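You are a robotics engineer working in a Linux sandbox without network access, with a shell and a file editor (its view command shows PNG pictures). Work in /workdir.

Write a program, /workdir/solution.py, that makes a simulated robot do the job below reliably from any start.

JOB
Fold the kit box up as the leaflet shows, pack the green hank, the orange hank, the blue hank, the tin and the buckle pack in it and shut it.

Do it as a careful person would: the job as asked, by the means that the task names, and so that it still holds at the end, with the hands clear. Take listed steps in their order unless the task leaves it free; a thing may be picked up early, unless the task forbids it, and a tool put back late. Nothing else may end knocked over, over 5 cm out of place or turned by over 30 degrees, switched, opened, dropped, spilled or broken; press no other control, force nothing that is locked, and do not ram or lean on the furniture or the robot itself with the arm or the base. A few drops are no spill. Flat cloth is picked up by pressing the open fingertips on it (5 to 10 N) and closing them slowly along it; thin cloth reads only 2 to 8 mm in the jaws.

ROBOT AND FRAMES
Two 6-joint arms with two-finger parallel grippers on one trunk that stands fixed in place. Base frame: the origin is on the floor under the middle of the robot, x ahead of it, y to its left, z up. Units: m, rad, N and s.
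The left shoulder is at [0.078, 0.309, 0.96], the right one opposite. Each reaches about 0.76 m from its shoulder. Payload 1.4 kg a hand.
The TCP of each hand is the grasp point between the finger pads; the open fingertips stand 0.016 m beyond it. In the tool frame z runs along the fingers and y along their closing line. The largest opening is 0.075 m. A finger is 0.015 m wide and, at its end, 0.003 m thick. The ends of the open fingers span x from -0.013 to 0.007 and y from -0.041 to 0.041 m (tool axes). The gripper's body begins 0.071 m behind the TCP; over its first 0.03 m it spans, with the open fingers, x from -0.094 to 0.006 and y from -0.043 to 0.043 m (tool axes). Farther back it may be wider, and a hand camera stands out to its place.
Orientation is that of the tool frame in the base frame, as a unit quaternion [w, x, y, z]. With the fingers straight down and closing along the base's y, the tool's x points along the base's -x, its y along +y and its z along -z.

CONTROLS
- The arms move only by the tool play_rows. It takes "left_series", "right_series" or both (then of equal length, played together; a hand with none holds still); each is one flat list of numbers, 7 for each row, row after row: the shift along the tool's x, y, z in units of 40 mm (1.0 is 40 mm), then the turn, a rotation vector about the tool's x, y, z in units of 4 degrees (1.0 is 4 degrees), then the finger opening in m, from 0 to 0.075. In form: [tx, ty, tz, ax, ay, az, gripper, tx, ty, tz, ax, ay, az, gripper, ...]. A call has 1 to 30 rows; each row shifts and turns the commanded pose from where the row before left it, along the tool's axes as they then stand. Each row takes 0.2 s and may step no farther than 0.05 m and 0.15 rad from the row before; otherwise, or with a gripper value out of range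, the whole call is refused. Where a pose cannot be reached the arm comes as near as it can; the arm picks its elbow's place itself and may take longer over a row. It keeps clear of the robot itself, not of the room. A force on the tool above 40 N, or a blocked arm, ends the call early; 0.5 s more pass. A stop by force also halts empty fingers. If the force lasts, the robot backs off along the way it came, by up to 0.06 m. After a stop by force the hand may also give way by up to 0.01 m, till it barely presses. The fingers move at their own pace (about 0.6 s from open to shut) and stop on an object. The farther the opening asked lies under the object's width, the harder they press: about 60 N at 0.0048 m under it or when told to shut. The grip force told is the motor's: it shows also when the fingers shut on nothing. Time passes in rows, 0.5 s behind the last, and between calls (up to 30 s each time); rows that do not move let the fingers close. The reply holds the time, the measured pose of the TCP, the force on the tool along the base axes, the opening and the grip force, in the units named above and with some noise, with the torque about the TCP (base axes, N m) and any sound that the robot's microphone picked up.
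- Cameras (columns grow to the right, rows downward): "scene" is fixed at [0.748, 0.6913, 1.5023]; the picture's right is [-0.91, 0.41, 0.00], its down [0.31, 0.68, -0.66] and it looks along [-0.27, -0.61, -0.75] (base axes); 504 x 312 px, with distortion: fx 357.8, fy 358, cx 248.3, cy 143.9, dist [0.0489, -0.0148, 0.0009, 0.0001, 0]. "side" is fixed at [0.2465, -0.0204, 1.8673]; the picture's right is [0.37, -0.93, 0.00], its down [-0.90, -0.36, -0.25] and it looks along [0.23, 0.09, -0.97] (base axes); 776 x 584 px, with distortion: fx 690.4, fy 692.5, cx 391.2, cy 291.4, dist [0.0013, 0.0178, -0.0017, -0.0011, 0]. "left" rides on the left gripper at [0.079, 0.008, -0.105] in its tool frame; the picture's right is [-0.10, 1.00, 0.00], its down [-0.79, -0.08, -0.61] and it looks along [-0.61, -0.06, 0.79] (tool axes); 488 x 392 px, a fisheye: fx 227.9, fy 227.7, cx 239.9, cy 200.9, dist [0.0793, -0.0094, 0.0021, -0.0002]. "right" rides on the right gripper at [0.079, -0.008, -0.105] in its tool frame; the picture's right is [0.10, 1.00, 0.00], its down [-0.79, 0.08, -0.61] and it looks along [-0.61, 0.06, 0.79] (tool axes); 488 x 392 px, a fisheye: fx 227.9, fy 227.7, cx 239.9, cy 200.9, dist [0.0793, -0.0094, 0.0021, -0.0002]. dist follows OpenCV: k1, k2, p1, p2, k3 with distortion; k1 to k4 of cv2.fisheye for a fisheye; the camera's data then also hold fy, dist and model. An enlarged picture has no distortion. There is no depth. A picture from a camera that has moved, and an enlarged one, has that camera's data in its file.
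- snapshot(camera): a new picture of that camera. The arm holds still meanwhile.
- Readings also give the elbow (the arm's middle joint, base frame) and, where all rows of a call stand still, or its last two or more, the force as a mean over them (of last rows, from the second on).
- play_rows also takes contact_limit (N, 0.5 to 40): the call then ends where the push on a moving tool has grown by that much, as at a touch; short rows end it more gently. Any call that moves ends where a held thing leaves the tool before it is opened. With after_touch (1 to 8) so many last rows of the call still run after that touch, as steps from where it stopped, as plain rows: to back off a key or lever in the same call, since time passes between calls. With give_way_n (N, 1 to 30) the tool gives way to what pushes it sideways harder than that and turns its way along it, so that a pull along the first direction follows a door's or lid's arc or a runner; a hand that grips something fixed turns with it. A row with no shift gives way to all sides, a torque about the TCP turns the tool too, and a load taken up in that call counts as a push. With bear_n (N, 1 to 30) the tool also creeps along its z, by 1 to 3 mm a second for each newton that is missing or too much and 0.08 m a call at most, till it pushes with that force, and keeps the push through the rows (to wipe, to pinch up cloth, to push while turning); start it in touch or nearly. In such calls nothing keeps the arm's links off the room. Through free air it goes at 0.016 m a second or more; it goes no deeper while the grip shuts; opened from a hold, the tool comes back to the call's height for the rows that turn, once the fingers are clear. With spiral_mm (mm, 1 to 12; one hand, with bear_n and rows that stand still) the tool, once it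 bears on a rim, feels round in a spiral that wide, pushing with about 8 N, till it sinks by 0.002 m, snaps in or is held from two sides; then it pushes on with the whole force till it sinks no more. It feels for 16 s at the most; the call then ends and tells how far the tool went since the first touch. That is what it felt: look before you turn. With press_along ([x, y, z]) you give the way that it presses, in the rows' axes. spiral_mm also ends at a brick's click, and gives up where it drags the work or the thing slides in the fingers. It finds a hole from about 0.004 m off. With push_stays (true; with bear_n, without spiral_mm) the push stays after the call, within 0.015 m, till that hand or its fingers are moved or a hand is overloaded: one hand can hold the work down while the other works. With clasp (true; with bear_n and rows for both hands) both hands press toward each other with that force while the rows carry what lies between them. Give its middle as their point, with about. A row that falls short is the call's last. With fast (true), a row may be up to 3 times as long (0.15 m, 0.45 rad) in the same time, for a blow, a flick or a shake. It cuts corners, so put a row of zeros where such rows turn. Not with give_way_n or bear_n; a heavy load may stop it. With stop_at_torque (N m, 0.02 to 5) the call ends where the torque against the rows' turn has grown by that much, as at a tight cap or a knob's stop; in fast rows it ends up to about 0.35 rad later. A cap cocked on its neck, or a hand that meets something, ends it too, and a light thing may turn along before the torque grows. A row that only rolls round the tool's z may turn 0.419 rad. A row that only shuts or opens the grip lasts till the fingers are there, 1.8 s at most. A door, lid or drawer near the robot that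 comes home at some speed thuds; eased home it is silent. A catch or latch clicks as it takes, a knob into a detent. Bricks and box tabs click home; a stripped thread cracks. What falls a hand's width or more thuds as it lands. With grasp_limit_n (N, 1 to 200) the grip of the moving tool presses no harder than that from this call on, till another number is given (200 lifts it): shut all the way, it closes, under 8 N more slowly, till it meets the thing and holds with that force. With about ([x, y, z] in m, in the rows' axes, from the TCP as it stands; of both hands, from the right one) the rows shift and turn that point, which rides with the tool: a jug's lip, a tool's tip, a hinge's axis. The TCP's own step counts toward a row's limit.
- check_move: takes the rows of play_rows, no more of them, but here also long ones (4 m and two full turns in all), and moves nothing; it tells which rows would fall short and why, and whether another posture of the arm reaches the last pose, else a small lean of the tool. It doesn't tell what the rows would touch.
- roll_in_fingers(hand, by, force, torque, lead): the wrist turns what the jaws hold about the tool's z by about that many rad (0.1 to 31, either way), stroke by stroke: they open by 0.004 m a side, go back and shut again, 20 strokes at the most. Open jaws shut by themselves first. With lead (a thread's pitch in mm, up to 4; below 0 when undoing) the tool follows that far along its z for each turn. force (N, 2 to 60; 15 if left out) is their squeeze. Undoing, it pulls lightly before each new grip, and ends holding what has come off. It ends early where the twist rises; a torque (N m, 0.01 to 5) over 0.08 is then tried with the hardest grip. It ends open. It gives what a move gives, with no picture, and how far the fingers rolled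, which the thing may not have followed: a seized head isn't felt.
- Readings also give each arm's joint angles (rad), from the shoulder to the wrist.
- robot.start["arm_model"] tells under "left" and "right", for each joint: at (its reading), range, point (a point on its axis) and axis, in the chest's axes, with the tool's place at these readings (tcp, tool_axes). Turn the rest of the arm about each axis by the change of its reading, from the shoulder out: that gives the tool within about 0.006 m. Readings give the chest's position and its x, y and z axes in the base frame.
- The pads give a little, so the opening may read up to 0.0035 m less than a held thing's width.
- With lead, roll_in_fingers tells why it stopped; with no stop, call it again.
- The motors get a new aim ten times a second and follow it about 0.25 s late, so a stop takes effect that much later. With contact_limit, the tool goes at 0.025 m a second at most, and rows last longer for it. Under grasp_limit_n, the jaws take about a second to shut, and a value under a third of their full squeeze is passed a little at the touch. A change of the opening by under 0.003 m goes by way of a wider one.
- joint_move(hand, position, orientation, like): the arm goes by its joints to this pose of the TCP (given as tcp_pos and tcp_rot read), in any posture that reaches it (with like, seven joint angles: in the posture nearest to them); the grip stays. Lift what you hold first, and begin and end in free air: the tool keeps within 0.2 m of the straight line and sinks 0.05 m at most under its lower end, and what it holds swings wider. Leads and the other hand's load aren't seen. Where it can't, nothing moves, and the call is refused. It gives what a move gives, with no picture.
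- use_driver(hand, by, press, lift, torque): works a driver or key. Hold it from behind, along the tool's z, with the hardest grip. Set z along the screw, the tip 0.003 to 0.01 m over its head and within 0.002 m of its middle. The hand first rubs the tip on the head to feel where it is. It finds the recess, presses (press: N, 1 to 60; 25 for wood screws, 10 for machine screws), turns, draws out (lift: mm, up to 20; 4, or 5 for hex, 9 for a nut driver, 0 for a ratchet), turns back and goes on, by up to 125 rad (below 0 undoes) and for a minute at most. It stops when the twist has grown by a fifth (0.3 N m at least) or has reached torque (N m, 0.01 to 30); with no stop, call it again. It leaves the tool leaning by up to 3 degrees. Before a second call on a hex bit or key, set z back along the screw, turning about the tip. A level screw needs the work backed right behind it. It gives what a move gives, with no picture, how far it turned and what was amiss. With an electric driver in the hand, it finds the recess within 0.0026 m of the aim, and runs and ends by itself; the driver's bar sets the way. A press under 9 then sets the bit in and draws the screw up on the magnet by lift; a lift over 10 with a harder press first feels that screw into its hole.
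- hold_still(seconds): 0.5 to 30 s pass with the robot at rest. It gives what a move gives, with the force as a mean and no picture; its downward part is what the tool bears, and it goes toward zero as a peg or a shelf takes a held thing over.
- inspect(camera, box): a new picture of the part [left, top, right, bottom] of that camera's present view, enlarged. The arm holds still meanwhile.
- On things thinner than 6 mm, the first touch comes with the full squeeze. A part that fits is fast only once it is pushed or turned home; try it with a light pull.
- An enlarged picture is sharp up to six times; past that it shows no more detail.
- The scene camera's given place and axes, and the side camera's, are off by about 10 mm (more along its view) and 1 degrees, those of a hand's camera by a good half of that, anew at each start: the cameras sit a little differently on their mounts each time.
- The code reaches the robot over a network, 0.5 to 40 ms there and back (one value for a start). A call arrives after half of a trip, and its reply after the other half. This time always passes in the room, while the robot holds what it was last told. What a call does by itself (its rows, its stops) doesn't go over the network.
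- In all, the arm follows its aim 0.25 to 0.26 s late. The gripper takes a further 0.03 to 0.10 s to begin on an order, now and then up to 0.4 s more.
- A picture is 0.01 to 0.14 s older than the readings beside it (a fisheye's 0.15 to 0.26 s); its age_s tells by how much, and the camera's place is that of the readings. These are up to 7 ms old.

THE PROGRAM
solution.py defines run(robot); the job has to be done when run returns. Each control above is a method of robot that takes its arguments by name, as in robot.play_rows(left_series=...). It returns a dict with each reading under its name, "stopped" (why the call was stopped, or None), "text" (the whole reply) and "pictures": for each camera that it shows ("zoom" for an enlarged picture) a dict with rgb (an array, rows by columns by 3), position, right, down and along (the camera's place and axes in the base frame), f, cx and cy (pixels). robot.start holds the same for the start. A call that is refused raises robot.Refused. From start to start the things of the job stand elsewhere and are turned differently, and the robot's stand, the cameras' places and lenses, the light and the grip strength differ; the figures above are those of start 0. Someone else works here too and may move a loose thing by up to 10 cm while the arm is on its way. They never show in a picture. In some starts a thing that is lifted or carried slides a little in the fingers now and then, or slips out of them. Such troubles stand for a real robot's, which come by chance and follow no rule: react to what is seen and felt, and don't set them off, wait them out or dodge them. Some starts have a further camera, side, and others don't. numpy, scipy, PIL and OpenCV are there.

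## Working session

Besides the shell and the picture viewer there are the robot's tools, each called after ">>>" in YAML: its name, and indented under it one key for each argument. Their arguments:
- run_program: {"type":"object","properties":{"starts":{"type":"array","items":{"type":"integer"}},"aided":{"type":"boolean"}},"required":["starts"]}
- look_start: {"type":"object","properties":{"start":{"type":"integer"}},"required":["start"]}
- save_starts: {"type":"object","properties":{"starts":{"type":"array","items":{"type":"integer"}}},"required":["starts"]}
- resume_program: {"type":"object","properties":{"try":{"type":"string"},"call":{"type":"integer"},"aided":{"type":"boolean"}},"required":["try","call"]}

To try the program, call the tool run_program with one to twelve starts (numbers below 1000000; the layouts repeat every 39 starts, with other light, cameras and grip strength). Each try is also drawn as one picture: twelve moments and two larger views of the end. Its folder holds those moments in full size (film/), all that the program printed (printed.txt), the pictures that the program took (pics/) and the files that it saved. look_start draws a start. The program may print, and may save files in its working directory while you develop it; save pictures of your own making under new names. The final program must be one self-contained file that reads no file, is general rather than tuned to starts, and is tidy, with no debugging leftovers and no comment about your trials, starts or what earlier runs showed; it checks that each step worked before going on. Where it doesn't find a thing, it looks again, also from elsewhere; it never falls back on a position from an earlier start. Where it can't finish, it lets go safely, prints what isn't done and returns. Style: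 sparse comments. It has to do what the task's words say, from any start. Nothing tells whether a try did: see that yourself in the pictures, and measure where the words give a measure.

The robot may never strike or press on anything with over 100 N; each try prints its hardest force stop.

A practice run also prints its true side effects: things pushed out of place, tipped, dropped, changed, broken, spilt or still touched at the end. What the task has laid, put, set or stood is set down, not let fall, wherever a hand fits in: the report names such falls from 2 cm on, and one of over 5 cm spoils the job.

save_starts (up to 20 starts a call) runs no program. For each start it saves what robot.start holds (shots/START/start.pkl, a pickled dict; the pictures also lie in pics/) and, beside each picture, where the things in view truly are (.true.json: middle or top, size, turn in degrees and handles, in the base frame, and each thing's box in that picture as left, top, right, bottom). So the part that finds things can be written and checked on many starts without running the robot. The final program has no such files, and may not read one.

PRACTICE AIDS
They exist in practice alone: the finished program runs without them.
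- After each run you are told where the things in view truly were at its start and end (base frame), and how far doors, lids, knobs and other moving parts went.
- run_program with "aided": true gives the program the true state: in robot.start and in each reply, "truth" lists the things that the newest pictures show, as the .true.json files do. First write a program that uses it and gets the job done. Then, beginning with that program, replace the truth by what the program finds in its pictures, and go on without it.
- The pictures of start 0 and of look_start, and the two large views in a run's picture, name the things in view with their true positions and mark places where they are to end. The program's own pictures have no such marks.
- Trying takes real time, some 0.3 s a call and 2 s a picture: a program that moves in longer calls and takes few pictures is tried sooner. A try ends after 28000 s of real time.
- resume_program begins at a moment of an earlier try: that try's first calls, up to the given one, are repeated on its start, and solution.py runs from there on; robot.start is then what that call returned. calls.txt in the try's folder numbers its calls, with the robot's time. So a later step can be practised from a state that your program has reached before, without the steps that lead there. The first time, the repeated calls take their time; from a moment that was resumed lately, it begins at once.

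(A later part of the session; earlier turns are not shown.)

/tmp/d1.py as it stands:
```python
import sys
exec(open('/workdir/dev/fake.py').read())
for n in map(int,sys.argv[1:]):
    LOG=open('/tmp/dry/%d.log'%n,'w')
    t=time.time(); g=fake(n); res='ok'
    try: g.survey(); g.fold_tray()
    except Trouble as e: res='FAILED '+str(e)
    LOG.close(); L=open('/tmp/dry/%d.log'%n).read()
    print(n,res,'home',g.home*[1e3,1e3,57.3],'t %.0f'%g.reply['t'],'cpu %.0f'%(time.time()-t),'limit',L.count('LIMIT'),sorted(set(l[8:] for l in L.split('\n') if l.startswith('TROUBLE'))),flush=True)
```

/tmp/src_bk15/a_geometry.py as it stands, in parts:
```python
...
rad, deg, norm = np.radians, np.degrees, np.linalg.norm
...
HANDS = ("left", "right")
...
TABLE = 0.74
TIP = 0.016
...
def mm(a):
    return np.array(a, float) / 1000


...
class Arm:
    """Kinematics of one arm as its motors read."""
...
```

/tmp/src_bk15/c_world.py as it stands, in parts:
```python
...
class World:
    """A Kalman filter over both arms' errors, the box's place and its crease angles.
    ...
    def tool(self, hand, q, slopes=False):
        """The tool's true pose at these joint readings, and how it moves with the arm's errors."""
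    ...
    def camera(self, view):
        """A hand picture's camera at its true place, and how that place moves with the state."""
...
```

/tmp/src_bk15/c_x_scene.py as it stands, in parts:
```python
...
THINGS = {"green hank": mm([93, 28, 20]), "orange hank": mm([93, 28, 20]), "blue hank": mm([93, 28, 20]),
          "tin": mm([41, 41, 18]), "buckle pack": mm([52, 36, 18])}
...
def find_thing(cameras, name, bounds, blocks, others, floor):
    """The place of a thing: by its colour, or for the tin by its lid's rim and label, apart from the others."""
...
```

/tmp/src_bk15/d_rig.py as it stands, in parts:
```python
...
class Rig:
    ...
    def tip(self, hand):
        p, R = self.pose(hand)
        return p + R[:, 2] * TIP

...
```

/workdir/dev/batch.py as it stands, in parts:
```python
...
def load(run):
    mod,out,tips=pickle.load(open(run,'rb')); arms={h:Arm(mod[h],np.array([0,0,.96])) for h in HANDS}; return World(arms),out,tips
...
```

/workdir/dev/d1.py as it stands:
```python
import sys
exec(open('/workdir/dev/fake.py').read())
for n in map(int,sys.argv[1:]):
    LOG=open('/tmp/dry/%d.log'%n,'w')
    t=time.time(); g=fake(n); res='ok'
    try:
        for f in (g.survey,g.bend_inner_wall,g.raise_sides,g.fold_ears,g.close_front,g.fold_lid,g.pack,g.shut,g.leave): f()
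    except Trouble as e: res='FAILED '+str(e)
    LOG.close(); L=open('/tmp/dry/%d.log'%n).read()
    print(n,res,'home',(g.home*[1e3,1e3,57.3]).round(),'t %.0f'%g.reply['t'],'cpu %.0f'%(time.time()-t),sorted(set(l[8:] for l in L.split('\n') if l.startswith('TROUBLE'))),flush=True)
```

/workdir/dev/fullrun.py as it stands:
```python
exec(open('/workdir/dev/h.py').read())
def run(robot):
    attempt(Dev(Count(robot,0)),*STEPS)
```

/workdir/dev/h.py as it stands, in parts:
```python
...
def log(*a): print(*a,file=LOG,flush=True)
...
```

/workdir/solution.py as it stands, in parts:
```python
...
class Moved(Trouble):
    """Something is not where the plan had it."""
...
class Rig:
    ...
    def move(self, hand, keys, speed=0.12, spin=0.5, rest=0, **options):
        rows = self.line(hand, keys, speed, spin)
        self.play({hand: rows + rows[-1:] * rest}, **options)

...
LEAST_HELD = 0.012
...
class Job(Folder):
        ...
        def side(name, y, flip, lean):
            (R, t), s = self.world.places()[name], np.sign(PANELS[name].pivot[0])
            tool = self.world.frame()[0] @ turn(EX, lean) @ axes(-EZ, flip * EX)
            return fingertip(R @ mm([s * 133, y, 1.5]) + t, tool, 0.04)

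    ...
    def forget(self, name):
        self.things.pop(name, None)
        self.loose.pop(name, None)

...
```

View /workdir/my/sheet.png

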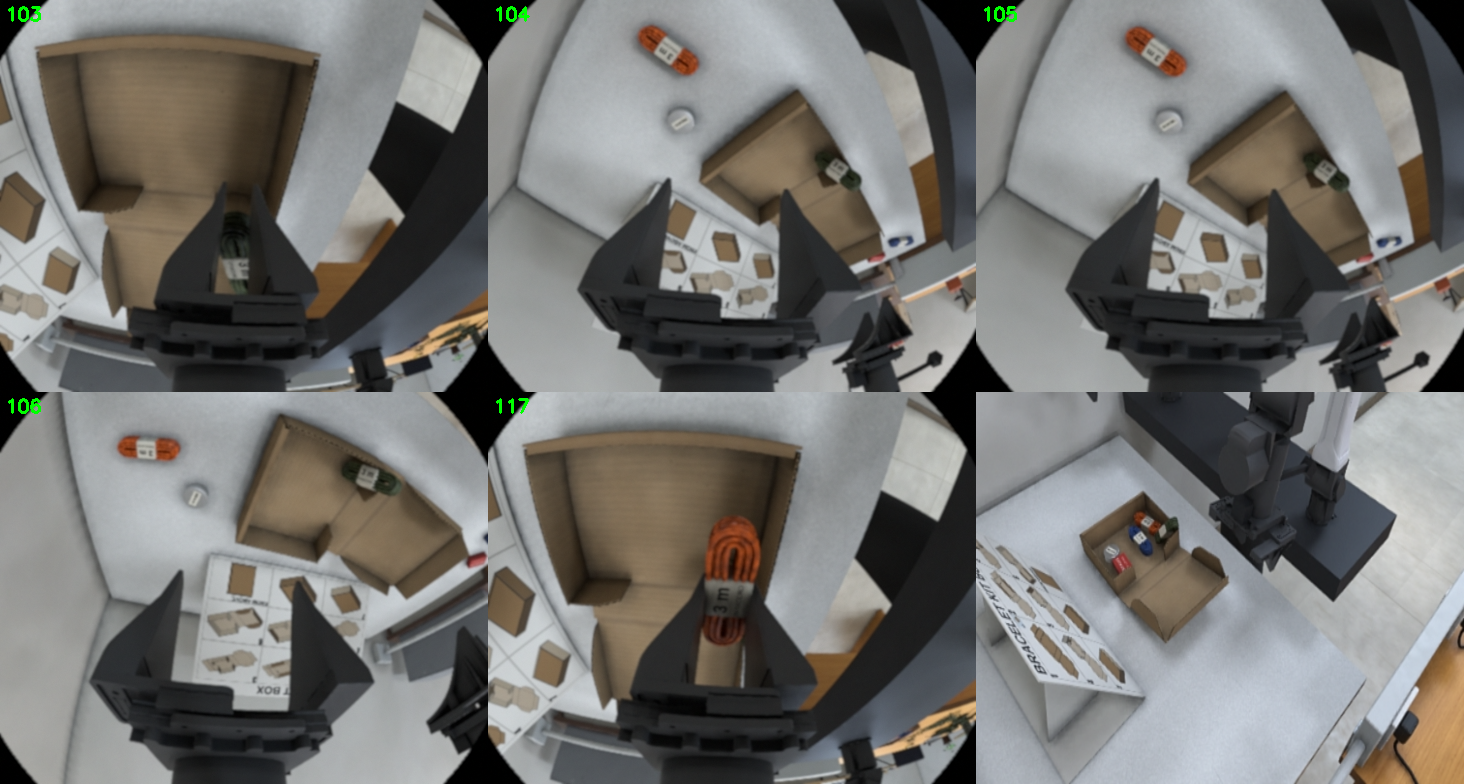

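```bash
cd /workdir; cat dev/lib.py | head -20; grep -n "def camera" -A14 src/c_world.py; cat > dev/held.py <<'E'
exec(open('/workdir/dev/h.py').read())
import re
st=pickle.load(open('/workdir/shots/0/start.pkl','rb')) if os.path.exists('/workdir/shots/0/start.pkl') else None
res=[]
for d in sorted(glob.glob('/workdir/runs/1[01]*_start*')):
    try: L=open(d+'/log.txt').read().split('\n')
    except: continue
    name=None
    for i,l in enumerate(L):
        w=l.split()
        if len(w)>2 and w[0]=='pack': name=w[1] if w[1]=='tin' else w[1]+' '+w[2]
        if len(w)>2 and w[1]=='carried' and name!='tin':
            n=int(L[i-1].split()[1]); v,x,P,T,_=pickle.load(open(d+'/my/%03d.pkl'%n,'rb'))
            t=[t for t in T or [] if t['name']==name]
            if not t: continue
            t=t[0]
            _,_,_,m=pickle.load(open(sorted(glob.glob(d+'/st/*.pkl'))[0],'rb'))
            arms={h:Arm(m[h],np.array([0,0,.96])) for h in HANDS}; W=World(arms)
            if len(x)!=len(W.x): continue
            W.x,W.P=x,P
            v=dict(v); v['arm']=(v['arm'][0][:-3],v['arm'][1][:-3])
            c=W.camera(v)[0]; p,R=W.tool(v['hand'],v['q']); tip=p+R[:,2]*TIP
            floor=t['centre'][2]-THINGS[name][2]/2-TABLE
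            floor=tip[2]-TABLE-0.002
            pl=find_thing([c],name,tip[:2]+mm([[-100],[100]]),[],[],floor)
            ax=np.array([np.cos(rad(t['yaw'])),np.sin(rad(t['yaw']))])
            print(d[14:],name[:6],'score %.2f'%pl.score,'err along %.0f'%((pl.xy-t['centre'][:2])@ax*1e3),'tot %.0f'%(norm(pl.xy-t['centre'][:2])*1e3),'off tip true %.0f seen %.0f'%((np.array(t['centre'][:2])-tip[:2])@ax*1e3,(pl.xy-tip[:2])@ax*1e3),'tilt',t['tilt'],'pitch %.0f'%deg(np.arcsin(R[2,0])),'dyaw %.0f'%((pl.yaw-t['yaw']+90)%180-90))
E
python3 dev/held.py 2>&1 | tail -130
```

```text
import glob
for _f in sorted(glob.glob('/workdir/src/*.py')): exec(compile(open(_f).read(),_f,'exec'))
np.set_printoptions(precision=3, suppress=True, linewidth=200)
149:    def camera(self, view):
150-        """A hand picture's camera at its true place, and how that place moves with the state."""
151-        e, k = self.errors(view["hand"]), HANDS.index(view["hand"]) * ARM_ERRORS
152-        p, R, J = self.tool(view["hand"], view["q"], True)
153-        position = p + R @ (view["mount"] + e[16:19])
154-        J[:3] -= skew(position - p) @ J[3:]
155-        H = np.zeros((6, len(self.x)))
156-        H[:, k:k + 16], H[:3, k + 16:k + 19], H[3:, k + 19:k + 22] = J, R, R
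157-        return placed(view, position, R @ expm(e[19:22]) @ view["axes"]), H
158-
159-    def place(self):
160-        return self.x[BOX:BOX + 3].copy()
161-
162-    def put(self, place, shift, degrees):
163-        k = slice(BOX, BOX + 3)
103_start159 orange score 0.55 err along 6 tot 8 off tip true 0 seen 6 tilt 12 pitch -15 dyaw -13
103_start159 blue h score 0.51 err along 6 tot 20 off tip true -0 seen 6 tilt 0 pitch -15 dyaw -20
103_start159 buckle score 0.83 err along -28 tot 28 off tip true 14 seen -14 tilt 1 pitch -28 dyaw 1
103_start160 green  score 0.54 err along 6 tot 11 off tip true -4 seen 2 tilt 1 pitch 0 dyaw -5
103_start160 orange score 0.54 err along -8 tot 12 off tip true 0 seen -8 tilt 0 pitch -15 dyaw -4
103_start160 blue h score 0.58 err along 3 tot 8 off tip true -9 seen -6 tilt 11 pitch -15 dyaw -8
103_start161 green  score 0.50 err along -2 tot 8 off tip true 4 seen 2 tilt 1 pitch -0 dyaw 21
103_start161 orange score 0.32 err along 33 tot 33 off tip true 8 seen 41 tilt 24 pitch -40 dyaw 0
103_start161 blue h score 0.53 err along -13 tot 14 off tip true 3 seen -10 tilt 0 pitch -28 dyaw -16
103_start161 buckle score 0.79 err along 14 tot 14 off tip true -8 seen 6 tilt 1 pitch -15 dyaw 0
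103_start163 green  score 0.54 err along 2 tot 10 off tip true 2 seen 4 tilt 1 pitch -0 dyaw -5
103_start163 orange score 0.57 err along 0 tot 11 off tip true -2 seen -2 tilt 1 pitch -0 dyaw 1
103_start163 blue h score 0.51 err along 8 tot 20 off tip true 8 seen 17 tilt 0 pitch -28 dyaw -18
103_start163 buckle score 0.79 err along -1 tot 9 off tip true -11 seen -12 tilt 0 pitch -15 dyaw 3
103_start165 green  score 0.53 err along 2 tot 2 off tip true 0 seen 2 tilt 12 pitch -0 dyaw -2
103_start165 orange score 0.71 err along 4 tot 6 off tip true 2 seen 6 tilt 1 pitch -0 dyaw 0
103_start165 blue h score 0.51 err along -16 tot 18 off tip true 1 seen -16 tilt 11 pitch -28 dyaw 19
103_start180 green  score 0.50 err along -11 tot 13 off tip true 13 seen 2 tilt 1 pitch 15 dyaw -4
103_start180 orange score 0.70 err along -7 tot 9 off tip true 9 seen 2 tilt 1 pitch -0 dyaw -1
103_start180 blue h score 0.55 err along -4 tot 5 off tip true 13 seen 10 tilt 0 pitch -15 dyaw -25
103_start180 buckle score 0.79 err along 4 tot 8 off tip true -14 seen -10 tilt 1 pitch -15 dyaw -1
103_start189 green  score 0.53 err along -13 tot 14 off tip true 9 seen -4 tilt 1 pitch -15 dyaw 14
103_start189 orange score 0.80 err along -13 tot 13 off tip true 15 seen 2 tilt 12 pitch 15 dyaw -1
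103_start189 blue h score 0.53 err along 2 tot 12 off tip true -18 seen -16 tilt 26 pitch -28 dyaw 13
103_start189 buckle score 0.84 err along 12 tot 19 off tip true 4 seen 16 tilt 1 pitch -28 dyaw 0
104_start166 green  score 0.48 err along 1 tot 22 off tip true 15 seen 16 tilt 0 pitch -28 dyaw 20
104_start166 orange score 0.68 err along -6 tot 14 off tip true 10 seen 4 tilt 3 pitch -0 dyaw 2
104_start166 blue h score 0.53 err along -12 tot 19 off tip true 10 seen -2 tilt 1 pitch -15 dyaw -2
104_start166 buckle score 0.74 err along 5 tot 18 off tip true -1 seen 4 tilt 1 pitch 15 dyaw 3
104_start167 green  score 0.52 err along -2 tot 10 off tip true 4 seen 2 tilt 1 pitch -0 dyaw 1
104_start167 orange score 0.58 err along -5 tot 13 off tip true 1 seen -4 tilt 1 pitch -0 dyaw 4
104_start167 buckle score 0.83 err along -27 tot 27 off tip true 19 seen -8 tilt 1 pitch -27 dyaw 2
104_start167 blue h score 0.46 err along -11 tot 11 off tip true 9 seen -2 tilt 1 pitch -15 dyaw 21
104_start168 green  score 0.52 err along 2 tot 4 off tip true -2 seen 1 tilt 1 pitch -0 dyaw -8
104_start168 orange score 0.71 err along 6 tot 6 off tip true 2 seen 8 tilt 5 pitch 0 dyaw 0
104_start168 blue h score 0.55 err along -8 tot 16 off tip true -3 seen -11 tilt 6 pitch -15 dyaw -26
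104_start168 buckle score 0.73 err along 10 tot 10 off tip true -2 seen 8 tilt 7 pitch -15 dyaw -1
104_start170 green  score 0.54 err along 1 tot 4 off tip true -3 seen -2 tilt 1 pitch -0 dyaw -2
104_start170 orange score 0.57 err along -1 tot 7 off tip true 3 seen 2 tilt 7 pitch 0 dyaw 3
104_start170 blue h score 0.53 err along -6 tot 13 off tip true -2 seen -8 tilt 1 pitch -15 dyaw -15
104_start170 buckle score 0.76 err along -10 tot 12 off tip true 4 seen -6 tilt 0 pitch -15 dyaw 0
104_start199 green  score 0.52 err along 8 tot 15 off tip true -8 seen -0 tilt 1 pitch -0 dyaw -9
104_start199 orange score 0.56 err along -11 tot 14 off tip true 3 seen -8 tilt 3 pitch -15 dyaw -1
104_start199 blue h score 0.49 err along -5 tot 18 off tip true -10 seen -15 tilt 7 pitch -28 dyaw 9
104_start199 buckle score 0.66 err along 29 tot 30 off tip true 3 seen 32 tilt 15 pitch -38 dyaw 3
104_start200 green  score 0.53 err along -6 tot 7 off tip true 6 seen -0 tilt 2 pitch -0 dyaw 0
104_start200 blue h score 0.52 err along -18 tot 18 off tip true -0 seen -18 tilt 1 pitch -28 dyaw -9
104_start200 buckle score 0.77 err along 17 tot 17 off tip true -13 seen 4 tilt 3 pitch -15 dyaw -3
104_start200 orange score 0.51 err along 1 tot 6 off tip true 11 seen 12 tilt 8 pitch -28 dyaw -6
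104_start232 green  score 0.54 err along 1 tot 6 off tip true -6 seen -4 tilt 1 pitch -1 dyaw -5
104_start232 orange score 0.74 err along 0 tot 2 off tip true -0 seen -0 tilt 8 pitch 15 dyaw 1
104_start232 blue h score 0.52 err along -11 tot 12 off tip true -3 seen -15 tilt 0 pitch -28 dyaw -11
104_start232 buckle score 0.80 err along -8 tot 8 off tip true -1 seen -8 tilt 0 pitch -15 dyaw -2
105_start243 buckle score 0.77 err along 0 tot 1 off tip true -2 seen -2 tilt 1 pitch -0 dyaw 0
105_start243 green  score 0.54 err along -1 tot 2 off tip true -1 seen -2 tilt 8 pitch -0 dyaw 1
105_start243 orange score 0.62 err along 0 tot 2 off tip true -0 seen 0 tilt 1 pitch 0 dyaw 1
105_start243 blue h score 0.51 err along 5 tot 8 off tip true -0 seen 4 tilt 0 pitch -15 dyaw -12
105_start243 buckle score 0.81 err along -14 tot 14 off tip true -2 seen -16 tilt 1 pitch -28 dyaw 2
105_start249 green  score 0.52 err along 6 tot 12 off tip true -4 seen 2 tilt 1 pitch -0 dyaw 1
105_start249 orange score 0.52 err along 15 tot 19 off tip true -3 seen 12 tilt 5 pitch -28 dyaw -5
105_start249 blue h score 0.55 err along 2 tot 4 off tip true -6 seen -4 tilt 1 pitch -14 dyaw -29
105_start249 buckle score 0.80 err along -5 tot 13 off tip true -3 seen -8 tilt 1 pitch -28 dyaw 3
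105_start250 buckle score 0.72 err along 8 tot 10 off tip true -10 seen -2 tilt 1 pitch -0 dyaw 3
105_start250 green  score 0.52 err along 1 tot 8 off tip true -6 seen -5 tilt 1 pitch -15 dyaw -7
105_start250 orange score 0.53 err along 1 tot 14 off tip true 4 seen 4 tilt 1 pitch -0 dyaw 39
105_start250 blue h score 0.52 err along 16 tot 17 off tip true -2 seen 15 tilt 0 pitch -28 dyaw -12
105_start250 buckle score 0.80 err along -23 tot 23 off tip true 11 seen -12 tilt 1 pitch -28 dyaw 1
105_start252 green  score 0.47 err along 18 tot 18 off tip true -0 seen 18 tilt 8 pitch -27 dyaw -15
105_start252 orange score 0.58 err along -7 tot 7 off tip true 11 seen 4 tilt 1 pitch -0 dyaw 0
105_start252 blue h score 0.52 err along 1 tot 2 off tip true 9 seen 10 tilt 1 pitch -28 dyaw 2
105_start252 buckle score 0.78 err along 6 tot 7 off tip true 2 seen 8 tilt 1 pitch -28 dyaw -2
105_start253 green  score 0.52 err along -14 tot 19 off tip true 8 seen -6 tilt 9 pitch 0 dyaw -6
105_start253 orange score 0.68 err along -10 tot 18 off tip true 14 seen 4 tilt 1 pitch 0 dyaw -3
105_start253 blue h score 0.52 err along -9 tot 22 off tip true 17 seen 8 tilt 0 pitch -15 dyaw -16
105_start253 buckle score 0.70 err along -24 tot 25 off tip true 26 seen 2 tilt 8 pitch 15 dyaw 1
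105_start254 green  score 0.53 err along -1 tot 1 off tip true 4 seen 2 tilt 1 pitch -0 dyaw -6
105_start254 orange score 0.41 err along 17 tot 19 off tip true 9 seen 26 tilt 1 pitch -38 dyaw 14
105_start254 blue h score 0.54 err along -5 tot 12 off tip true -1 seen -6 tilt 0 pitch -15 dyaw -18
105_start254 buckle score 0.82 err along -7 tot 7 off tip true 5 seen -2 tilt 12 pitch -16 dyaw 1
105_start255 green  score 0.54 err along -1 tot 9 off tip true 3 seen 2 tilt 1 pitch -0 dyaw 7
105_start255 orange score 0.64 err along 2 tot 7 off tip true -0 seen 2 tilt 0 pitch -0 dyaw 1
105_start255 blue h score 0.54 err along 3 tot 12 off tip true 6 seen 10 tilt 0 pitch -15 dyaw -11
105_start255 buckle score 0.81 err along 17 tot 18 off tip true -3 seen 14 tilt 0 pitch -28 dyaw -2
105_start256 green  score 0.53 err along 14 tot 15 off tip true -12 seen 2 tilt 1 pitch -0 dyaw -6
105_start256 orange score 0.55 err along -16 tot 16 off tip true 14 seen -2 tilt 1 pitch -15 dyaw -1
105_start256 blue h score 0.54 err along -16 tot 16 off tip true 24 seen 8 tilt 1 pitch -15 dyaw -8
105_start256 buckle score 0.78 err along 18 tot 26 off tip true -2 seen 16 tilt 8 pitch -28 dyaw -7
108_start1045 green  score 0.52 err along -4 tot 11 off tip true 4 seen -0 tilt 1 pitch -0 dyaw 7
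108_start1045 blue h score 0.56 err along 6 tot 9 off tip true 2 seen 8 tilt 1 pitch -15 dyaw -5
108_start1045 buckle score 0.77 err along 12 tot 13 off tip true -4 seen 8 tilt 3 pitch -14 dyaw 1
108_start1084 green  score 0.47 err along 1 tot 1 off tip true -0 seen 0 tilt 1 pitch -0 dyaw -7
108_start1084 blue h score 0.53 err along 5 tot 11 off tip true 6 seen 11 tilt 3 pitch -15 dyaw -10
108_start1084 buckle score 0.79 err along 14 tot 15 off tip true -4 seen 10 tilt 1 pitch -28 dyaw 0
108_start1089 green  score 0.53 err along -18 tot 34 off tip true 23 seen 5 tilt 1 pitch -15 dyaw -8
108_start1089 green  score 0.54 err along -21 tot 22 off tip true 20 seen -0 tilt 0 pitch 0 dyaw -3
108_start1089 orange score 0.56 err along 12 tot 14 off tip true -39 seen -28 tilt 1 pitch -28 dyaw 16
108_start1089 blue h score 0.56 err along 20 tot 21 off tip true -18 seen 2 tilt 1 pitch -15 dyaw -6
108_start1089 buckle score 0.81 err along 20 tot 23 off tip true -10 seen 10 tilt 1 pitch -15 dyaw -1
110_start1045 green  score 0.52 err along -1 tot 1 off tip true 1 seen -0 tilt 1 pitch -0 dyaw -3
110_start1045 orange score 0.75 err along 5 tot 5 off tip true 1 seen 6 tilt 1 pitch -0 dyaw 0
110_start1045 blue h score 0.55 err along 5 tot 8 off tip true 3 seen 8 tilt 1 pitch -15 dyaw -15
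110_start1045 buckle score 0.80 err along 8 tot 8 off tip true 6 seen 14 tilt 8 pitch -15 dyaw 1
110_start1050 green  score 0.47 err along 7 tot 9 off tip true 27 seen 34 tilt 4 pitch -28 dyaw -14
110_start1050 orange score 0.48 err along -5 tot 7 off tip true 1 seen -4 tilt 0 pitch -28 dyaw 1
110_start1050 blue h score 0.54 err along 4 tot 10 off tip true -4 seen -1 tilt 1 pitch -0 dyaw -18
110_start1050 buckle score 0.81 err along 8 tot 8 off tip true 4 seen 12 tilt 1 pitch -15 dyaw -2
110_start166 green  score 0.48 err along 9 tot 11 off tip true 7 seen 16 tilt 1 pitch -27 dyaw 14
110_start166 orange score 0.58 err along -4 tot 4 off tip true -2 seen -6 tilt 1 pitch -0 dyaw 0
110_start166 blue h score 0.53 err along -5 tot 7 off tip true 3 seen -2 tilt 1 pitch -15 dyaw -14
110_start166 buckle score 0.78 err along -3 tot 4 off tip true 5 seen 3 tilt 1 pitch -0 dyaw 4
110_start253 green  score 0.50 err along -2 tot 9 off tip true -2 seen -4 tilt 9 pitch -0 dyaw -13
110_start253 orange score 0.67 err along 3 tot 4 off tip true -3 seen 0 tilt 1 pitch -0 dyaw -1
110_start253 blue h score 0.53 err along 8 tot 8 off tip true -0 seen 8 tilt 1 pitch -15 dyaw -13
110_start253 buckle score 0.77 err along -14 tot 14 off tip true 2 seen -12 tilt 7 pitch -15 dyaw 4
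113_start1127 green  score 0.10 err along -35 tot 40 off tip true 65 seen 30 tilt 5 pitch -0 dyaw 29
113_start1127 orange score 0.58 err along 1 tot 2 off tip true -1 seen -0 tilt 0 pitch -0 dyaw 0
113_start1127 blue h score 0.58 err along -2 tot 3 off tip true -2 seen -4 tilt 1 pitch 1 dyaw 0
113_start1127 buckle score 0.79 err along -10 tot 10 off tip true 1 seen -8 tilt 6 pitch -15 dyaw 9
113_start1128 green  score 0.53 err along 2 tot 7 off tip true 26 seen 28 tilt 6 pitch -28 dyaw -13
113_start1128 orange score 0.42 err along -8 tot 8 off tip true 5 seen -3 tilt 1 pitch -29 dyaw 6
113_start1128 blue h score 0.55 err along 3 tot 10 off tip true 0 seen 3 tilt 1 pitch 0 dyaw -17
113_start1128 buckle score 0.79 err along 8 tot 8 off tip true 4 seen 12 tilt 1 pitch -15 dyaw 2
113_start1135 green  score 0.52 err along 1 tot 2 off tip true -1 seen -0 tilt 1 pitch -0 dyaw 0
113_start1135 orange score 0.55 err along -5 tot 5 off tip true -3 seen -8 tilt 0 pitch -15 dyaw -1
113_start1135 blue h score 0.52 err along -9 tot 10 off tip true -5 seen -14 tilt 5 pitch -28 dyaw -14
113_start1135 buckle score 0.65 err along 35 tot 35 off tip true -9 seen 26 tilt 14 pitch -38 dyaw 2
113_start1139 green  score 0.53 err along 3 tot 3 off tip true 7 seen 10 tilt 0 pitch -15 dyaw -2
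113_start1139 orange score 0.55 err along -2 tot 2 off tip true -6 seen -8 tilt 0 pitch -15 dyaw -5
113_start1139 blue h score 0.53 err along 5 tot 5 off tip true 3 seen 8 tilt 0 pitch -16 dyaw -1
113_start1139 buckle score 0.78 err along 9 tot 9 off tip true -1 seen 8 tilt 0 pitch -15 dyaw -2
```

```bash
cd /workdir; cp -r src /tmp/src_bk16; python3 - <<'E'
import sys; sys.path.insert(0,'/workdir/dev'); from ed import F
with F('g_job') as f:
    f.rep('''self.things, self.packed, self.stocked = {}, {}, False''','''self.things, self.packed, self.stocked, self.narrow = {}, {}, False, set()''')
    f.rep('''        if not LEAST_HELD < self.opening(hand) < THINGS[name][1] + 0.01:
            self.move(hand, [grip, grip, grip, above], rest=2)
            raise Moved(f"the {name} was missed")
        self.forget(name)
''','''        if not self.well_held(hand, name):
            self.move(hand, [grip, grip, grip, above], rest=2)
            raise Moved(f"the {name} was missed")
        self.forget(name)
''')
    f.rep('''    def still_held(self, hand, name):''','''    def well_held(self, hand, name):
        """A narrow grip has caught a thing by its end; if it comes twice, the thing lies on its side."""
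        opening, width = self.opening(hand), THINGS[name][1]
        if LEAST_HELD < opening < width - 0.005:
            self.narrow ^= {name}
            return name not in self.narrow
        return LEAST_HELD < opening < width + 0.01

    def still_held(self, hand, name):''')
E
timeout 500 python3 dev/d1.py 8 2>&1 | tail -3; cp dev/fullrun.py solution.py
```

```text
8 ok home [400. -40.   3.] t 544 cpu 28 []
```

>>> run_program:
  starts: [1143,1144,1145,1146,1147,1148,1149,1150,1151,1152,1153,1154]
  aided: true

```text
start 1143: the program ran to its end; ended at 724 s after 548 calls; force stops 1, the hardest at 40 N; side effects: none; picture: runs/114_start1143/film.png
truly, at the start (base frame, m): kit box middle [0.45, -0.138, 0.741], turned 12.0 degrees; green hank middle [0.353, -0.414, 0.75], turned -113.0 degrees; kit box inside top [0.45, -0.136, 0.743], turned 12.0 degrees; orange hank middle [0.637, -0.358, 0.75], turned -97.0 degrees; blue hank middle [0.525, 0.328, 0.75], turned 59.0 degrees; tin middle [0.432, -0.437, 0.749], turned 148.0 degrees; buckle pack middle [0.601, 0.228, 0.749], turned -122.0 degrees; cord end fuser plug middle [0.38, 0.503, 0.83], turned 180.0 degrees; cord end fuser cord middle [0.379, 0.591, 0.76]; kit box left front ear middle [0.349, -0.27, 0.741], turned to -0.0 degrees (shut 90.0, open 0.0); kit box left side middle [0.325, -0.165, 0.741], turned to 0.0 degrees (shut 90.0, open 0.0); top right parts cabinet drawer middle [0.594, 0.615, 0.904], slid to 0.0 (shut 0.0, open 0.125); kit box front wall middle [0.474, -0.243, 0.741], turned to -0.0 degrees (shut 90.0, open 0.0); charging pad plug middle [0.1, 0.503, 0.83], turned -180.0 degrees; kit box wall top middle [0.48, -0.273, 0.741], turned to -0.0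 degrees (shut 90.0, open 0.0); kit box inner wall middle [0.487, -0.301, 0.741], turned to -0.0 degrees (shut 90.0, open 0.0)
truly, at the end (base frame, m): kit box middle [0.408, -0.036, 0.741], turned 4.0 degrees; green hank middle [0.34, -0.037, 0.753], turned -86.0 degrees; kit box inside top [0.408, -0.035, 0.743], turned 4.0 degrees; orange hank middle [0.37, -0.04, 0.753], turned -83.0 degrees; blue hank middle [0.406, -0.027, 0.753], turned -84.0 degrees; tin middle [0.46, -0.058, 0.752], turned -58.0 degrees; buckle pack middle [0.456, 0.001, 0.752], turned 94.0 degrees; cord end fuser plug middle [0.38, 0.503, 0.83], turned 180.0 degrees; kit box wall top middle [0.414, -0.115, 0.795], turned to 85.3 degrees (shut 90.0, open 0.0); kit box left front ear middle [0.342, -0.12, 0.768], turned to 89.6 degrees (shut 90.0, open 0.0); kit box front wall middle [0.414, -0.118, 0.768], turned to 89.5 degrees (shut 90.0, open 0.0); kit box inner wall middle [0.414, -0.111, 0.769], turned to 93.9 degrees (shut 90.0, open 0.0); kit box lid flap middle [0.413, -0.106, 0.766], turned to 85.1 degrees (shut 90.0, open 0.0); charging pad plug middle [0.1, 0.503, 0.83], turned -180.0 degrees; kit box left side middle [0.307, -0.044, 0.768], turned to 89.7 degrees (shut 90.0, open 0.0); kit box left lid wing middle [0.311, -0.039, 0.771], turned to 90.7 degrees (shut 90.0, open 0.0)
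truly, parts that move: kit box left front ear turns from 90 (shut) to 0 (open) degrees: -0 at the start, -42.5 to 172 on the way, 89.6 at the end; kit box left side turns from 90 (shut) to 0 (open) degrees: 0 at the start, 0 to 152.3 on the way, 89.7 at the end; top right parts cabinet drawer slides from 0 (shut) to 125 (open) mm: 0 at the start, 0 to 0 on the way, 0 at the end; kit box front wall turns from 90 (shut) to 0 (open) degrees: -0 at the start, -1.6 to 90.7 on the way, 89.5 at the end; kit box wall top turns from 90 (shut) to 0 (open) degrees: -0 at the start, -0 to 86.8 on the way, 85.3 at the end; kit box inner wall turns from 90 (shut) to 0 (open) degrees: -0 at the start, -0 to 124 on the way, 93.9 at the end; kit box lid flap turns from 90 (shut) to 0 (open) degrees: -0 at the start, -0 to 117.5 on the way, 85.1 at the end; kit box left back ear turns from 90 (shut) to 0 (open) degrees: 0 at the start, -42.8 to 172 on the way, 89.7 at the end

start 1144: the program ran to its end; ended at 892 s after 673 calls; force stops 2, the hardest at 40 N; side effects: none; picture: runs/114_start1144/film.png
truly, at the start (base frame, m): kit box middle [0.393, 0.072, 0.741], turned -176.0 degrees; green hank middle [0.344, -0.452, 0.75], turned -86.0 degrees; kit box inside top [0.393, 0.07, 0.743], turned -176.0 degrees; orange hank middle [0.494, -0.316, 0.75], turned 73.0 degrees; blue hank middle [0.436, 0.305, 0.75], turned -164.0 degrees; tin middle [0.463, -0.431, 0.749], turned 58.0 degrees; buckle pack middle [0.484, 0.381, 0.749], turned 26.0 degrees; kit box right lid wing middle [0.291, -0.15, 0.741], turned to 0.0 degrees (shut 90.0, open 0.0); kit box lid middle [0.408, -0.139, 0.741], turned to 0.0 degrees (shut 90.0, open 0.0); kit box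 lid flap middle [0.415, -0.237, 0.741], turned to 0.0 degrees (shut 90.0, open 0.0); kit box right side middle [0.265, 0.063, 0.741], turned to 0.0 degrees (shut 90.0, open 0.0); kit box back wall middle [0.401, -0.036, 0.741], turned to -0.0 degrees (shut 90.0, open 0.0); kit box right back ear middle [0.273, -0.044, 0.741], turned to 0.0 degrees (shut 90.0, open 0.0); kit box right front ear middle [0.258, 0.17, 0.741], turned to -0.0 degrees (shut 90.0, open 0.0); kit box left lid wing middle [0.526, -0.134, 0.741], turned to 0.0 degrees (shut 90.0, open 0.0); kit box front wall middle [0.385, 0.18, 0.741], turned to -0.0 degrees (shut 90.0, open 0.0)
truly, at the end (base frame, m): kit box middle [0.408, 0.056, 0.741], turned 172.0 degrees; green hank middle [0.429, 0.052, 0.753], turned 81.0 degrees; orange hank middle [0.401, 0.056, 0.753], turned -99.0 degrees; blue hank middle [0.468, 0.043, 0.757], turned 82.0 degrees; tin middle [0.356, 0.105, 0.752], turned 168.0 degrees; buckle pack middle [0.349, 0.029, 0.752], turned -98.0 degrees; kit box wall top middle [0.419, 0.134, 0.795], turned to 85.6 degrees (shut 90.0, open 0.0); cord end fuser plug middle [0.33, 0.553, 0.83], turned 180.0 degrees; kit box front wall middle [0.42, 0.137, 0.768], turned to 89.5 degrees (shut 90.0, open 0.0); kit box inner wall middle [0.419, 0.13, 0.769], turned to 93.6 degrees (shut 90.0, open 0.0); kit box lid flap middle [0.418, 0.126, 0.766], turned to 85.1 degrees (shut 90.0, open 0.0); kit box right side middle [0.308, 0.07, 0.768], turned to 89.7 degrees (shut 90.0, open 0.0); kit box right lid wing middle [0.311, 0.065, 0.771], turned to 89.2 degrees (shut 90.0, open 0.0); kit box lid middle [0.407, 0.049, 0.791], turned to 94.7 degrees (shut 90.0, open 0.0); kit box back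 wall middle [0.397, -0.026, 0.768], turned to 87.8 degrees (shut 90.0, open 0.0); kit box right back ear middle [0.326, -0.011, 0.768], turned to 89.8 degrees (shut 90.0, open 0.0)
truly, parts that move: kit box right lid wing turns from 90 (shut) to 0 (open) degrees: 0 at the start, 0 to 172 on the way, 89.2 at the end; kit box lid turns from 90 (shut) to 0 (open) degrees: 0 at the start, -6.9 to 94.7 on the way, 94.7 at the end; kit box lid flap turns from 90 (shut) to 0 (open) degrees: 0 at the start, 0 to 126.9 on the way, 85.1 at the end; kit box right side turns from 90 (shut) to 0 (open) degrees: 0 at the start, 0 to 155 on the way, 89.7 at the end; kit box back wall turns from 90 (shut) to 0 (open) degrees: -0 at the start, -0.9 to 90.6 on the way, 87.8 at the end; kit box right back ear turns from 90 (shut) to 0 (open) degrees: 0 at the start, -57.8 to 172 on the way, 89.8 at the end; kit box right front ear turns from 90 (shut) to 0 (open) degrees: -0 at the start, -57.9 to 172 on the way, 89.6 at the end; kit box left lid wing turns from 90 (shut) to 0 (open) degrees: 0 at the start, 0 to 172 on the way, 95.3 at the end

start 1145: the program ran to its end; ended at 806 s after 609 calls; force stops 1, the hardest at 40 N; side effects: none; picture: runs/114_start1145/film.png
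truly, at the start (base frame, m): kit box middle [0.416, 0.004, 0.741], turned 27.0 degrees; green hank middle [0.336, -0.29, 0.75], turned 24.0 degrees; kit box inside top [0.416, 0.005, 0.743], turned 27.0 degrees; orange hank middle [0.511, -0.325, 0.75], turned 138.0 degrees; blue hank middle [0.453, 0.424, 0.75], turned 62.0 degrees; tin middle [0.319, -0.41, 0.749], turned -175.0 degrees; buckle pack middle [0.568, 0.413, 0.749], turned -43.0 degrees; cord end fuser plug middle [0.33, 0.603, 0.83], turned 180.0 degrees; kit box left front ear middle [0.35, -0.15, 0.741], turned to -0.0 degrees (shut 90.0, open 0.0); kit box left side middle [0.302, -0.054, 0.741], turned to 0.0 degrees (shut 90.0, open 0.0); kit box wall top middle [0.478, -0.12, 0.741], turned to -0.0 degrees (shut 90.0, open 0.0); kit box front wall middle [0.465, -0.093, 0.741], turned to -0.0 degrees (shut 90.0, open 0.0); kit box inner wall middle [0.492, -0.146, 0.741], turned to -0.0 degrees (shut 90.0, open 0.0); cord end fuser cord middle [0.329, 0.691, 0.76]; top right parts cabinet drawer middle [0.545, 0.715, 0.904], slid to 0.0 (shut 0.0, open 0.125); kit box lid flap middle [0.277, 0.281, 0.741], turned to 0.0 degrees (shut 90.0, open 0.0)
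truly, at the end (base frame, m): kit box middle [0.412, -0.041, 0.741], turned 2.0 degrees; green hank middle [0.339, -0.04, 0.753], turned 91.0 degrees; kit box inside top [0.412, -0.039, 0.743], turned 2.0 degrees; orange hank middle [0.377, -0.041, 0.753], turned -84.0 degrees; blue hank middle [0.412, -0.036, 0.753], turned -96.0 degrees; tin middle [0.467, -0.064, 0.752], turned -82.0 degrees; buckle pack middle [0.459, -0.006, 0.752], turned -89.0 degrees; kit box wall top middle [0.415, -0.119, 0.795], turned to 86.7 degrees (shut 90.0, open 0.0); kit box left front ear middle [0.342, -0.121, 0.768], turned to 89.6 degrees (shut 90.0, open 0.0); kit box front wall middle [0.415, -0.122, 0.768], turned to 89.5 degrees (shut 90.0, open 0.0); kit box inner wall middle [0.414, -0.115, 0.769], turned to 92.6 degrees (shut 90.0, open 0.0); kit box lid flap middle [0.414, -0.111, 0.766], turned to 85.1 degrees (shut 90.0, open 0.0); cord end fuser plug middle [0.33, 0.603, 0.83], turned 180.0 degrees; kit box left side middle [0.31, -0.044, 0.768], turned to 89.7 degrees (shut 90.0, open 0.0); kit box left lid wing middle [0.315, -0.039, 0.771], turned to 89.9 degrees (shut 90.0, open 0.0); kit box left back ear middle [0.337, 0.035, 0.768], turned to 89.6 degrees (shut 90.0, open 0.0)
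truly, parts that move: kit box left front ear turns from 90 (shut) to 0 (open) degrees: -0 at the start, -73.7 to 172 on the way, 89.6 at the end; kit box left side turns from 90 (shut) to 0 (open) degrees: 0 at the start, 0 to 159.5 on the way, 89.7 at the end; kit box wall top turns from 90 (shut) to 0 (open) degrees: -0 at the start, -0 to 88.2 on the way, 86.7 at the end; kit box front wall turns from 90 (shut) to 0 (open) degrees: -0 at the start, -2.2 to 90.6 on the way, 89.5 at the end; kit box inner wall turns from 90 (shut) to 0 (open) degrees: -0 at the start, -0.1 to 122.7 on the way, 92.6 at the end; top right parts cabinet drawer slides from 0 (shut) to 125 (open) mm: 0 at the start, 0 to 0 on the way, 0 at the end; kit box lid flap turns from 90 (shut) to 0 (open) degrees: 0 at the start, 0 to 117.8 on the way, 85.1 at the end; kit box right lid wing turns from 90 (shut) to 0 (open) degrees: 0 at the start, 0 to 172 on the way, 94.9 at the end

start 1146: the program ran to its end; ended at 798 s after 604 calls; force stops 1, the hardest at 40 N; side effects: none; picture: runs/114_start1146/film.png
truly, at the start (base frame, m): kit box middle [0.386, -0.069, 0.741], turned -8.0 degrees; green hank middle [0.378, -0.354, 0.75], turned -147.0 degrees; kit box inside top [0.387, -0.067, 0.743], turned -8.0 degrees; orange hank middle [0.309, -0.483, 0.75], turned 143.0 degrees; blue hank middle [0.309, 0.308, 0.75], turned 72.0 degrees; tin middle [0.546, -0.293, 0.749], turned -154.0 degrees; buckle pack middle [0.474, 0.356, 0.749], turned 1.0 degrees; kit box left back ear middle [0.274, 0.055, 0.741], turned to 0.0 degrees (shut 90.0, open 0.0); kit box left side middle [0.259, -0.051, 0.741], turned to 0.0 degrees (shut 90.0, open 0.0); kit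 box back wall middle [0.401, 0.039, 0.741], turned to -0.0 degrees (shut 90.0, open 0.0); kit box inner wall middle [0.364, -0.235, 0.741], turned to -0.0 degrees (shut 90.0, open 0.0); kit box left lid wing middle [0.299, 0.16, 0.741], turned to 0.0 degrees (shut 90.0, open 0.0); kit box wall top middle [0.368, -0.205, 0.741], turned to -0.0 degrees (shut 90.0, open 0.0); kit box front wall middle [0.372, -0.176, 0.741], turned to -0.0 degrees (shut 90.0, open 0.0); kit box left front ear middle [0.245, -0.158, 0.741], turned to -0.0 degrees (shut 90.0, open 0.0); kit box lid middle [0.415, 0.141, 0.741], turned to 0.0 degrees (shut 90.0, open 0.0)
truly, at the end (base frame, m): kit box middle [0.397, -0.07, 0.741], turned -5.0 degrees; green hank middle [0.331, -0.062, 0.753], turned -96.0 degrees; kit box inside top [0.398, -0.068, 0.743], turned -5.0 degrees; orange hank middle [0.362, -0.063, 0.753], turned -92.0 degrees; blue hank middle [0.398, -0.062, 0.753], turned -99.0 degrees; tin middle [0.447, -0.101, 0.752], turned -68.0 degrees; buckle pack middle [0.449, -0.049, 0.752], turned -93.0 degrees; kit box wall top middle [0.39, -0.148, 0.795], turned to 87.3 degrees (shut 90.0, open 0.0); kit box left front ear middle [0.318, -0.141, 0.768], turned to 89.6 degrees (shut 90.0, open 0.0); kit box front wall middle [0.39, -0.152, 0.768], turned to 89.5 degrees (shut 90.0, open 0.0); kit box inner wall middle [0.391, -0.144, 0.769], turned to 91.9 degrees (shut 90.0, open 0.0); kit box lid flap middle [0.391, -0.14, 0.766], turned to 85.1 degrees (shut 90.0, open 0.0); cord end fuser plug middle [0.28, 0.553, 0.83], turned 180.0 degrees; kit box lid middle [0.398, -0.063, 0.791], turned to 94.7 degrees (shut 90.0, open 0.0); kit box left side middle [0.296, -0.061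, 0.768], turned to 89.7 degrees (shut 90.0, open 0.0); kit box left lid wing middle [0.302, -0.057, 0.771], turned to 91.3 degrees (shut 90.0, open 0.0)
truly, parts that move: kit box left back ear turns from 90 (shut) to 0 (open) degrees: 0 at the start, -38.2 to 172 on the way, 89.7 at the end; kit box left side turns from 90 (shut) to 0 (open) degrees: 0 at the start, 0 to 151 on the way, 89.7 at the end; kit box back wall turns from 90 (shut) to 0 (open) degrees: -0 at the start, -0.2 to 90.6 on the way, 87.8 at the end; kit box inner wall turns from 90 (shut) to 0 (open) degrees: -0 at the start, -0 to 122.8 on the way, 91.9 at the end; kit box left lid wing turns from 90 (shut) to 0 (open) degrees: 0 at the start, 0 to 172 on the way, 91.3 at the end; kit box wall top turns from 90 (shut) to 0 (open) degrees: -0 at the start, -0 to 88.6 on the way, 87.3 at the end; kit box front wall turns from 90 (shut) to 0 (open) degrees: -0 at the start, -2.3 to 90.6 on the way, 89.5 at the end; kit box left front ear turns from 90 (shut) to 0 (open) degrees: -0 at the start, -37.8 to 172 on the way, 89.6 at the end

start 1147: the program ran to its end; ended at 759 s after 596 calls; force stops 1, the hardest at 40 N; side effects: none; picture: runs/114_start1147/film.png
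truly, at the start (base frame, m): kit box middle [0.4, -0.119, 0.741], turned 26.0 degrees; green hank middle [0.548, -0.423, 0.75], turned -46.0 degrees; kit box inside top [0.399, -0.117, 0.743], turned 26.0 degrees; orange hank middle [0.348, -0.423, 0.75], turned -165.0 degrees; blue hank middle [0.463, 0.297, 0.75], turned -166.0 degrees; tin middle [0.445, -0.402, 0.749], turned -69.0 degrees; buckle pack middle [0.489, 0.215, 0.749], turned -47.0 degrees; cord end fuser plug middle [0.33, 0.553, 0.83], turned 180.0 degrees; kit box left front ear middle [0.333, -0.272, 0.741], turned to -0.0 degrees (shut 90.0, open 0.0); kit box left side middle [0.285, -0.176, 0.741], turned to 0.0 degrees (shut 90.0, open 0.0); kit box front wall middle [0.448, -0.216, 0.741], turned to -0.0 degrees (shut 90.0, open 0.0); kit box wall top middle [0.461, -0.243, 0.741], turned to -0.0 degrees (shut 90.0, open 0.0); kit box inner wall middle [0.474, -0.269, 0.741], turned to -0.0 degrees (shut 90.0, open 0.0); kit box left back ear middle [0.238, -0.079, 0.741], turned to 0.0 degrees (shut 90.0, open 0.0); cord end fuser cord middle [0.329, 0.641, 0.76]; kit box lid flap middle [0.263, 0.159, 0.741], turned to 0.0 degrees (shut 90.0, open 0.0)
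truly, at the end (base frame, m): kit box middle [0.393, -0.101, 0.741], turned 5.0 degrees; green hank middle [0.321, -0.108, 0.753], turned 96.0 degrees; kit box inside top [0.393, -0.099, 0.743], turned 5.0 degrees; orange hank middle [0.359, -0.1, 0.753], turned -82.0 degrees; blue hank middle [0.389, -0.097, 0.753], turned 93.0 degrees; tin middle [0.449, -0.118, 0.752], turned -4.0 degrees; buckle pack middle [0.439, -0.065, 0.752], turned -84.0 degrees; kit box wall top middle [0.401, -0.179, 0.795], turned to 86.5 degrees (shut 90.0, open 0.0); kit box left front ear middle [0.329, -0.186, 0.768], turned to 89.6 degrees (shut 90.0, open 0.0); kit box front wall middle [0.401, -0.182, 0.768], turned to 89.5 degrees (shut 90.0, open 0.0); kit box inner wall middle [0.4, -0.175, 0.769], turned to 92.8 degrees (shut 90.0, open 0.0); kit box lid flap middle [0.4, -0.17, 0.766], turned to 85.1 degrees (shut 90.0, open 0.0); kit box left side middle [0.292, -0.11, 0.768], turned to 89.7 degrees (shut 90.0, open 0.0); kit box lid middle [0.393, -0.094, 0.791], turned to 94.7 degrees (shut 90.0, open 0.0); kit box left lid wing middle [0.296, -0.105, 0.771], turned to 90.1 degrees (shut 90.0, open 0.0); kit box right lid wing middle [0.488, -0.087, 0.771], turned to 95.1 degrees (shut 90.0, open 0.0)
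truly, parts that move: kit box left front ear turns from 90 (shut) to 0 (open) degrees: -0 at the start, -72.3 to 172 on the way, 89.6 at the end; kit box left side turns from 90 (shut) to 0 (open) degrees: 0 at the start, 0 to 159.1 on the way, 89.7 at the end; kit box front wall turns from 90 (shut) to 0 (open) degrees: -0 at the start, -2.5 to 90.8 on the way, 89.5 at the end; kit box wall top turns from 90 (shut) to 0 (open) degrees: -0 at the start, -0 to 87.8 on the way, 86.5 at the end; kit box inner wall turns from 90 (shut) to 0 (open) degrees: -0 at the start, -0 to 123.4 on the way, 92.8 at the end; kit box left back ear turns from 90 (shut) to 0 (open) degrees: 0 at the start, -72.2 to 172 on the way, 89.7 at the end; kit box lid flap turns from 90 (shut) to 0 (open) degrees: 0 at the start, 0 to 118.5 on the way, 85.1 at the end; kit box right lid wing turns from 90 (shut) to 0 (open) degrees: 0 at the start, 0 to 172 on the way, 95.1 at the end

start 1148: the program ran to its end; ended at 848 s after 633 calls; force stops 1, the hardest at 40 N; side effects: none; picture: runs/114_start1148/film.png
truly, at the start (base frame, m): kit box middle [0.358, -0.15, 0.741], turned 8.0 degrees; green hank middle [0.253, -0.466, 0.75], turned -125.0 degrees; kit box inside top [0.358, -0.148, 0.743], turned 8.0 degrees; orange hank middle [0.479, -0.391, 0.75], turned -123.0 degrees; blue hank middle [0.31, 0.288, 0.75], turned 178.0 degrees; tin middle [0.399, -0.418, 0.749], turned 11.0 degrees; buckle pack middle [0.261, 0.403, 0.749], turned 30.0 degrees; kit box inner wall middle [0.383, -0.316, 0.741], turned to -0.0 degrees (shut 90.0, open 0.0); kit box wall top middle [0.378, -0.287, 0.741], turned to -0.0 degrees (shut 90.0, open 0.0); kit box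 front wall middle [0.374, -0.257, 0.741], turned to -0.0 degrees (shut 90.0, open 0.0); kit box left front ear middle [0.247, -0.275, 0.741], turned to -0.0 degrees (shut 90.0, open 0.0); kit box lid middle [0.327, 0.059, 0.741], turned to 0.0 degrees (shut 90.0, open 0.0); kit box left lid wing middle [0.211, 0.045, 0.741], turned to 0.0 degrees (shut 90.0, open 0.0); kit box back wall middle [0.342, -0.043, 0.741], turned to -0.0 degrees (shut 90.0, open 0.0); kit box lid flap middle [0.313, 0.156, 0.741], turned to 0.0 degrees (shut 90.0, open 0.0); kit box left back ear middle [0.216, -0.062, 0.741], turned to 0.0 degrees (shut 90.0, open 0.0)
truly, at the end (base frame, m): kit box middle [0.407, -0.081, 0.741], turned 3.0 degrees; green hank middle [0.39, -0.074, 0.753], turned -86.0 degrees; kit box inside top [0.407, -0.079, 0.743], turned 3.0 degrees; orange hank middle [0.346, -0.083, 0.753], turned -87.0 degrees; blue hank middle [0.415, -0.078, 0.757], turned 94.0 degrees; tin middle [0.464, -0.098, 0.752], turned 103.0 degrees; buckle pack middle [0.455, -0.043, 0.752], turned -90.0 degrees; kit box wall top middle [0.412, -0.159, 0.795], turned to 85.4 degrees (shut 90.0, open 0.0); kit box left front ear middle [0.339, -0.163, 0.768], turned to 89.6 degrees (shut 90.0, open 0.0); kit box front wall middle [0.412, -0.162, 0.768], turned to 89.5 degrees (shut 90.0, open 0.0); kit box inner wall middle [0.411, -0.155, 0.769], turned to 93.8 degrees (shut 90.0, open 0.0); kit box lid flap middle [0.411, -0.151, 0.766], turned to 85.1 degrees (shut 90.0, open 0.0); cord end fuser plug middle [0.23, 0.553, 0.83], turned 180.0 degrees; kit box left side middle [0.306, -0.087, 0.768], turned to 89.7 degrees (shut 90.0, open 0.0); kit box left lid wing middle [0.309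, -0.082, 0.771], turned to 88.9 degrees (shut 90.0, open 0.0); kit box lid middle [0.407, -0.074, 0.791], turned to 94.7 degrees (shut 90.0, open 0.0)
truly, parts that move: kit box inner wall turns from 90 (shut) to 0 (open) degrees: -0 at the start, -0 to 123.8 on the way, 93.8 at the end; kit box wall top turns from 90 (shut) to 0 (open) degrees: -0 at the start, -0 to 87.3 on the way, 85.4 at the end; kit box front wall turns from 90 (shut) to 0 (open) degrees: -0 at the start, -1.9 to 90.7 on the way, 89.5 at the end; kit box left front ear turns from 90 (shut) to 0 (open) degrees: -0 at the start, -69.9 to 172 on the way, 89.6 at the end; kit box lid turns from 90 (shut) to 0 (open) degrees: 0 at the start, -5.6 to 94.7 on the way, 94.7 at the end; kit box left lid wing turns from 90 (shut) to 0 (open) degrees: 0 at the start, 0 to 172 on the way, 88.9 at the end; kit box back wall turns from 90 (shut) to 0 (open) degrees: -0 at the start, -0.8 to 90.6 on the way, 87.8 at the end; kit box lid flap turns from 90 (shut) to 0 (open) degrees: 0 at the start, 0 to 117.9 on the way, 85.1 at the end

start 1149: the program ran to its end; ended at 768 s after 578 calls; force stops 2, the hardest at 40 N; side effects: none; picture: runs/114_start1149/film.png
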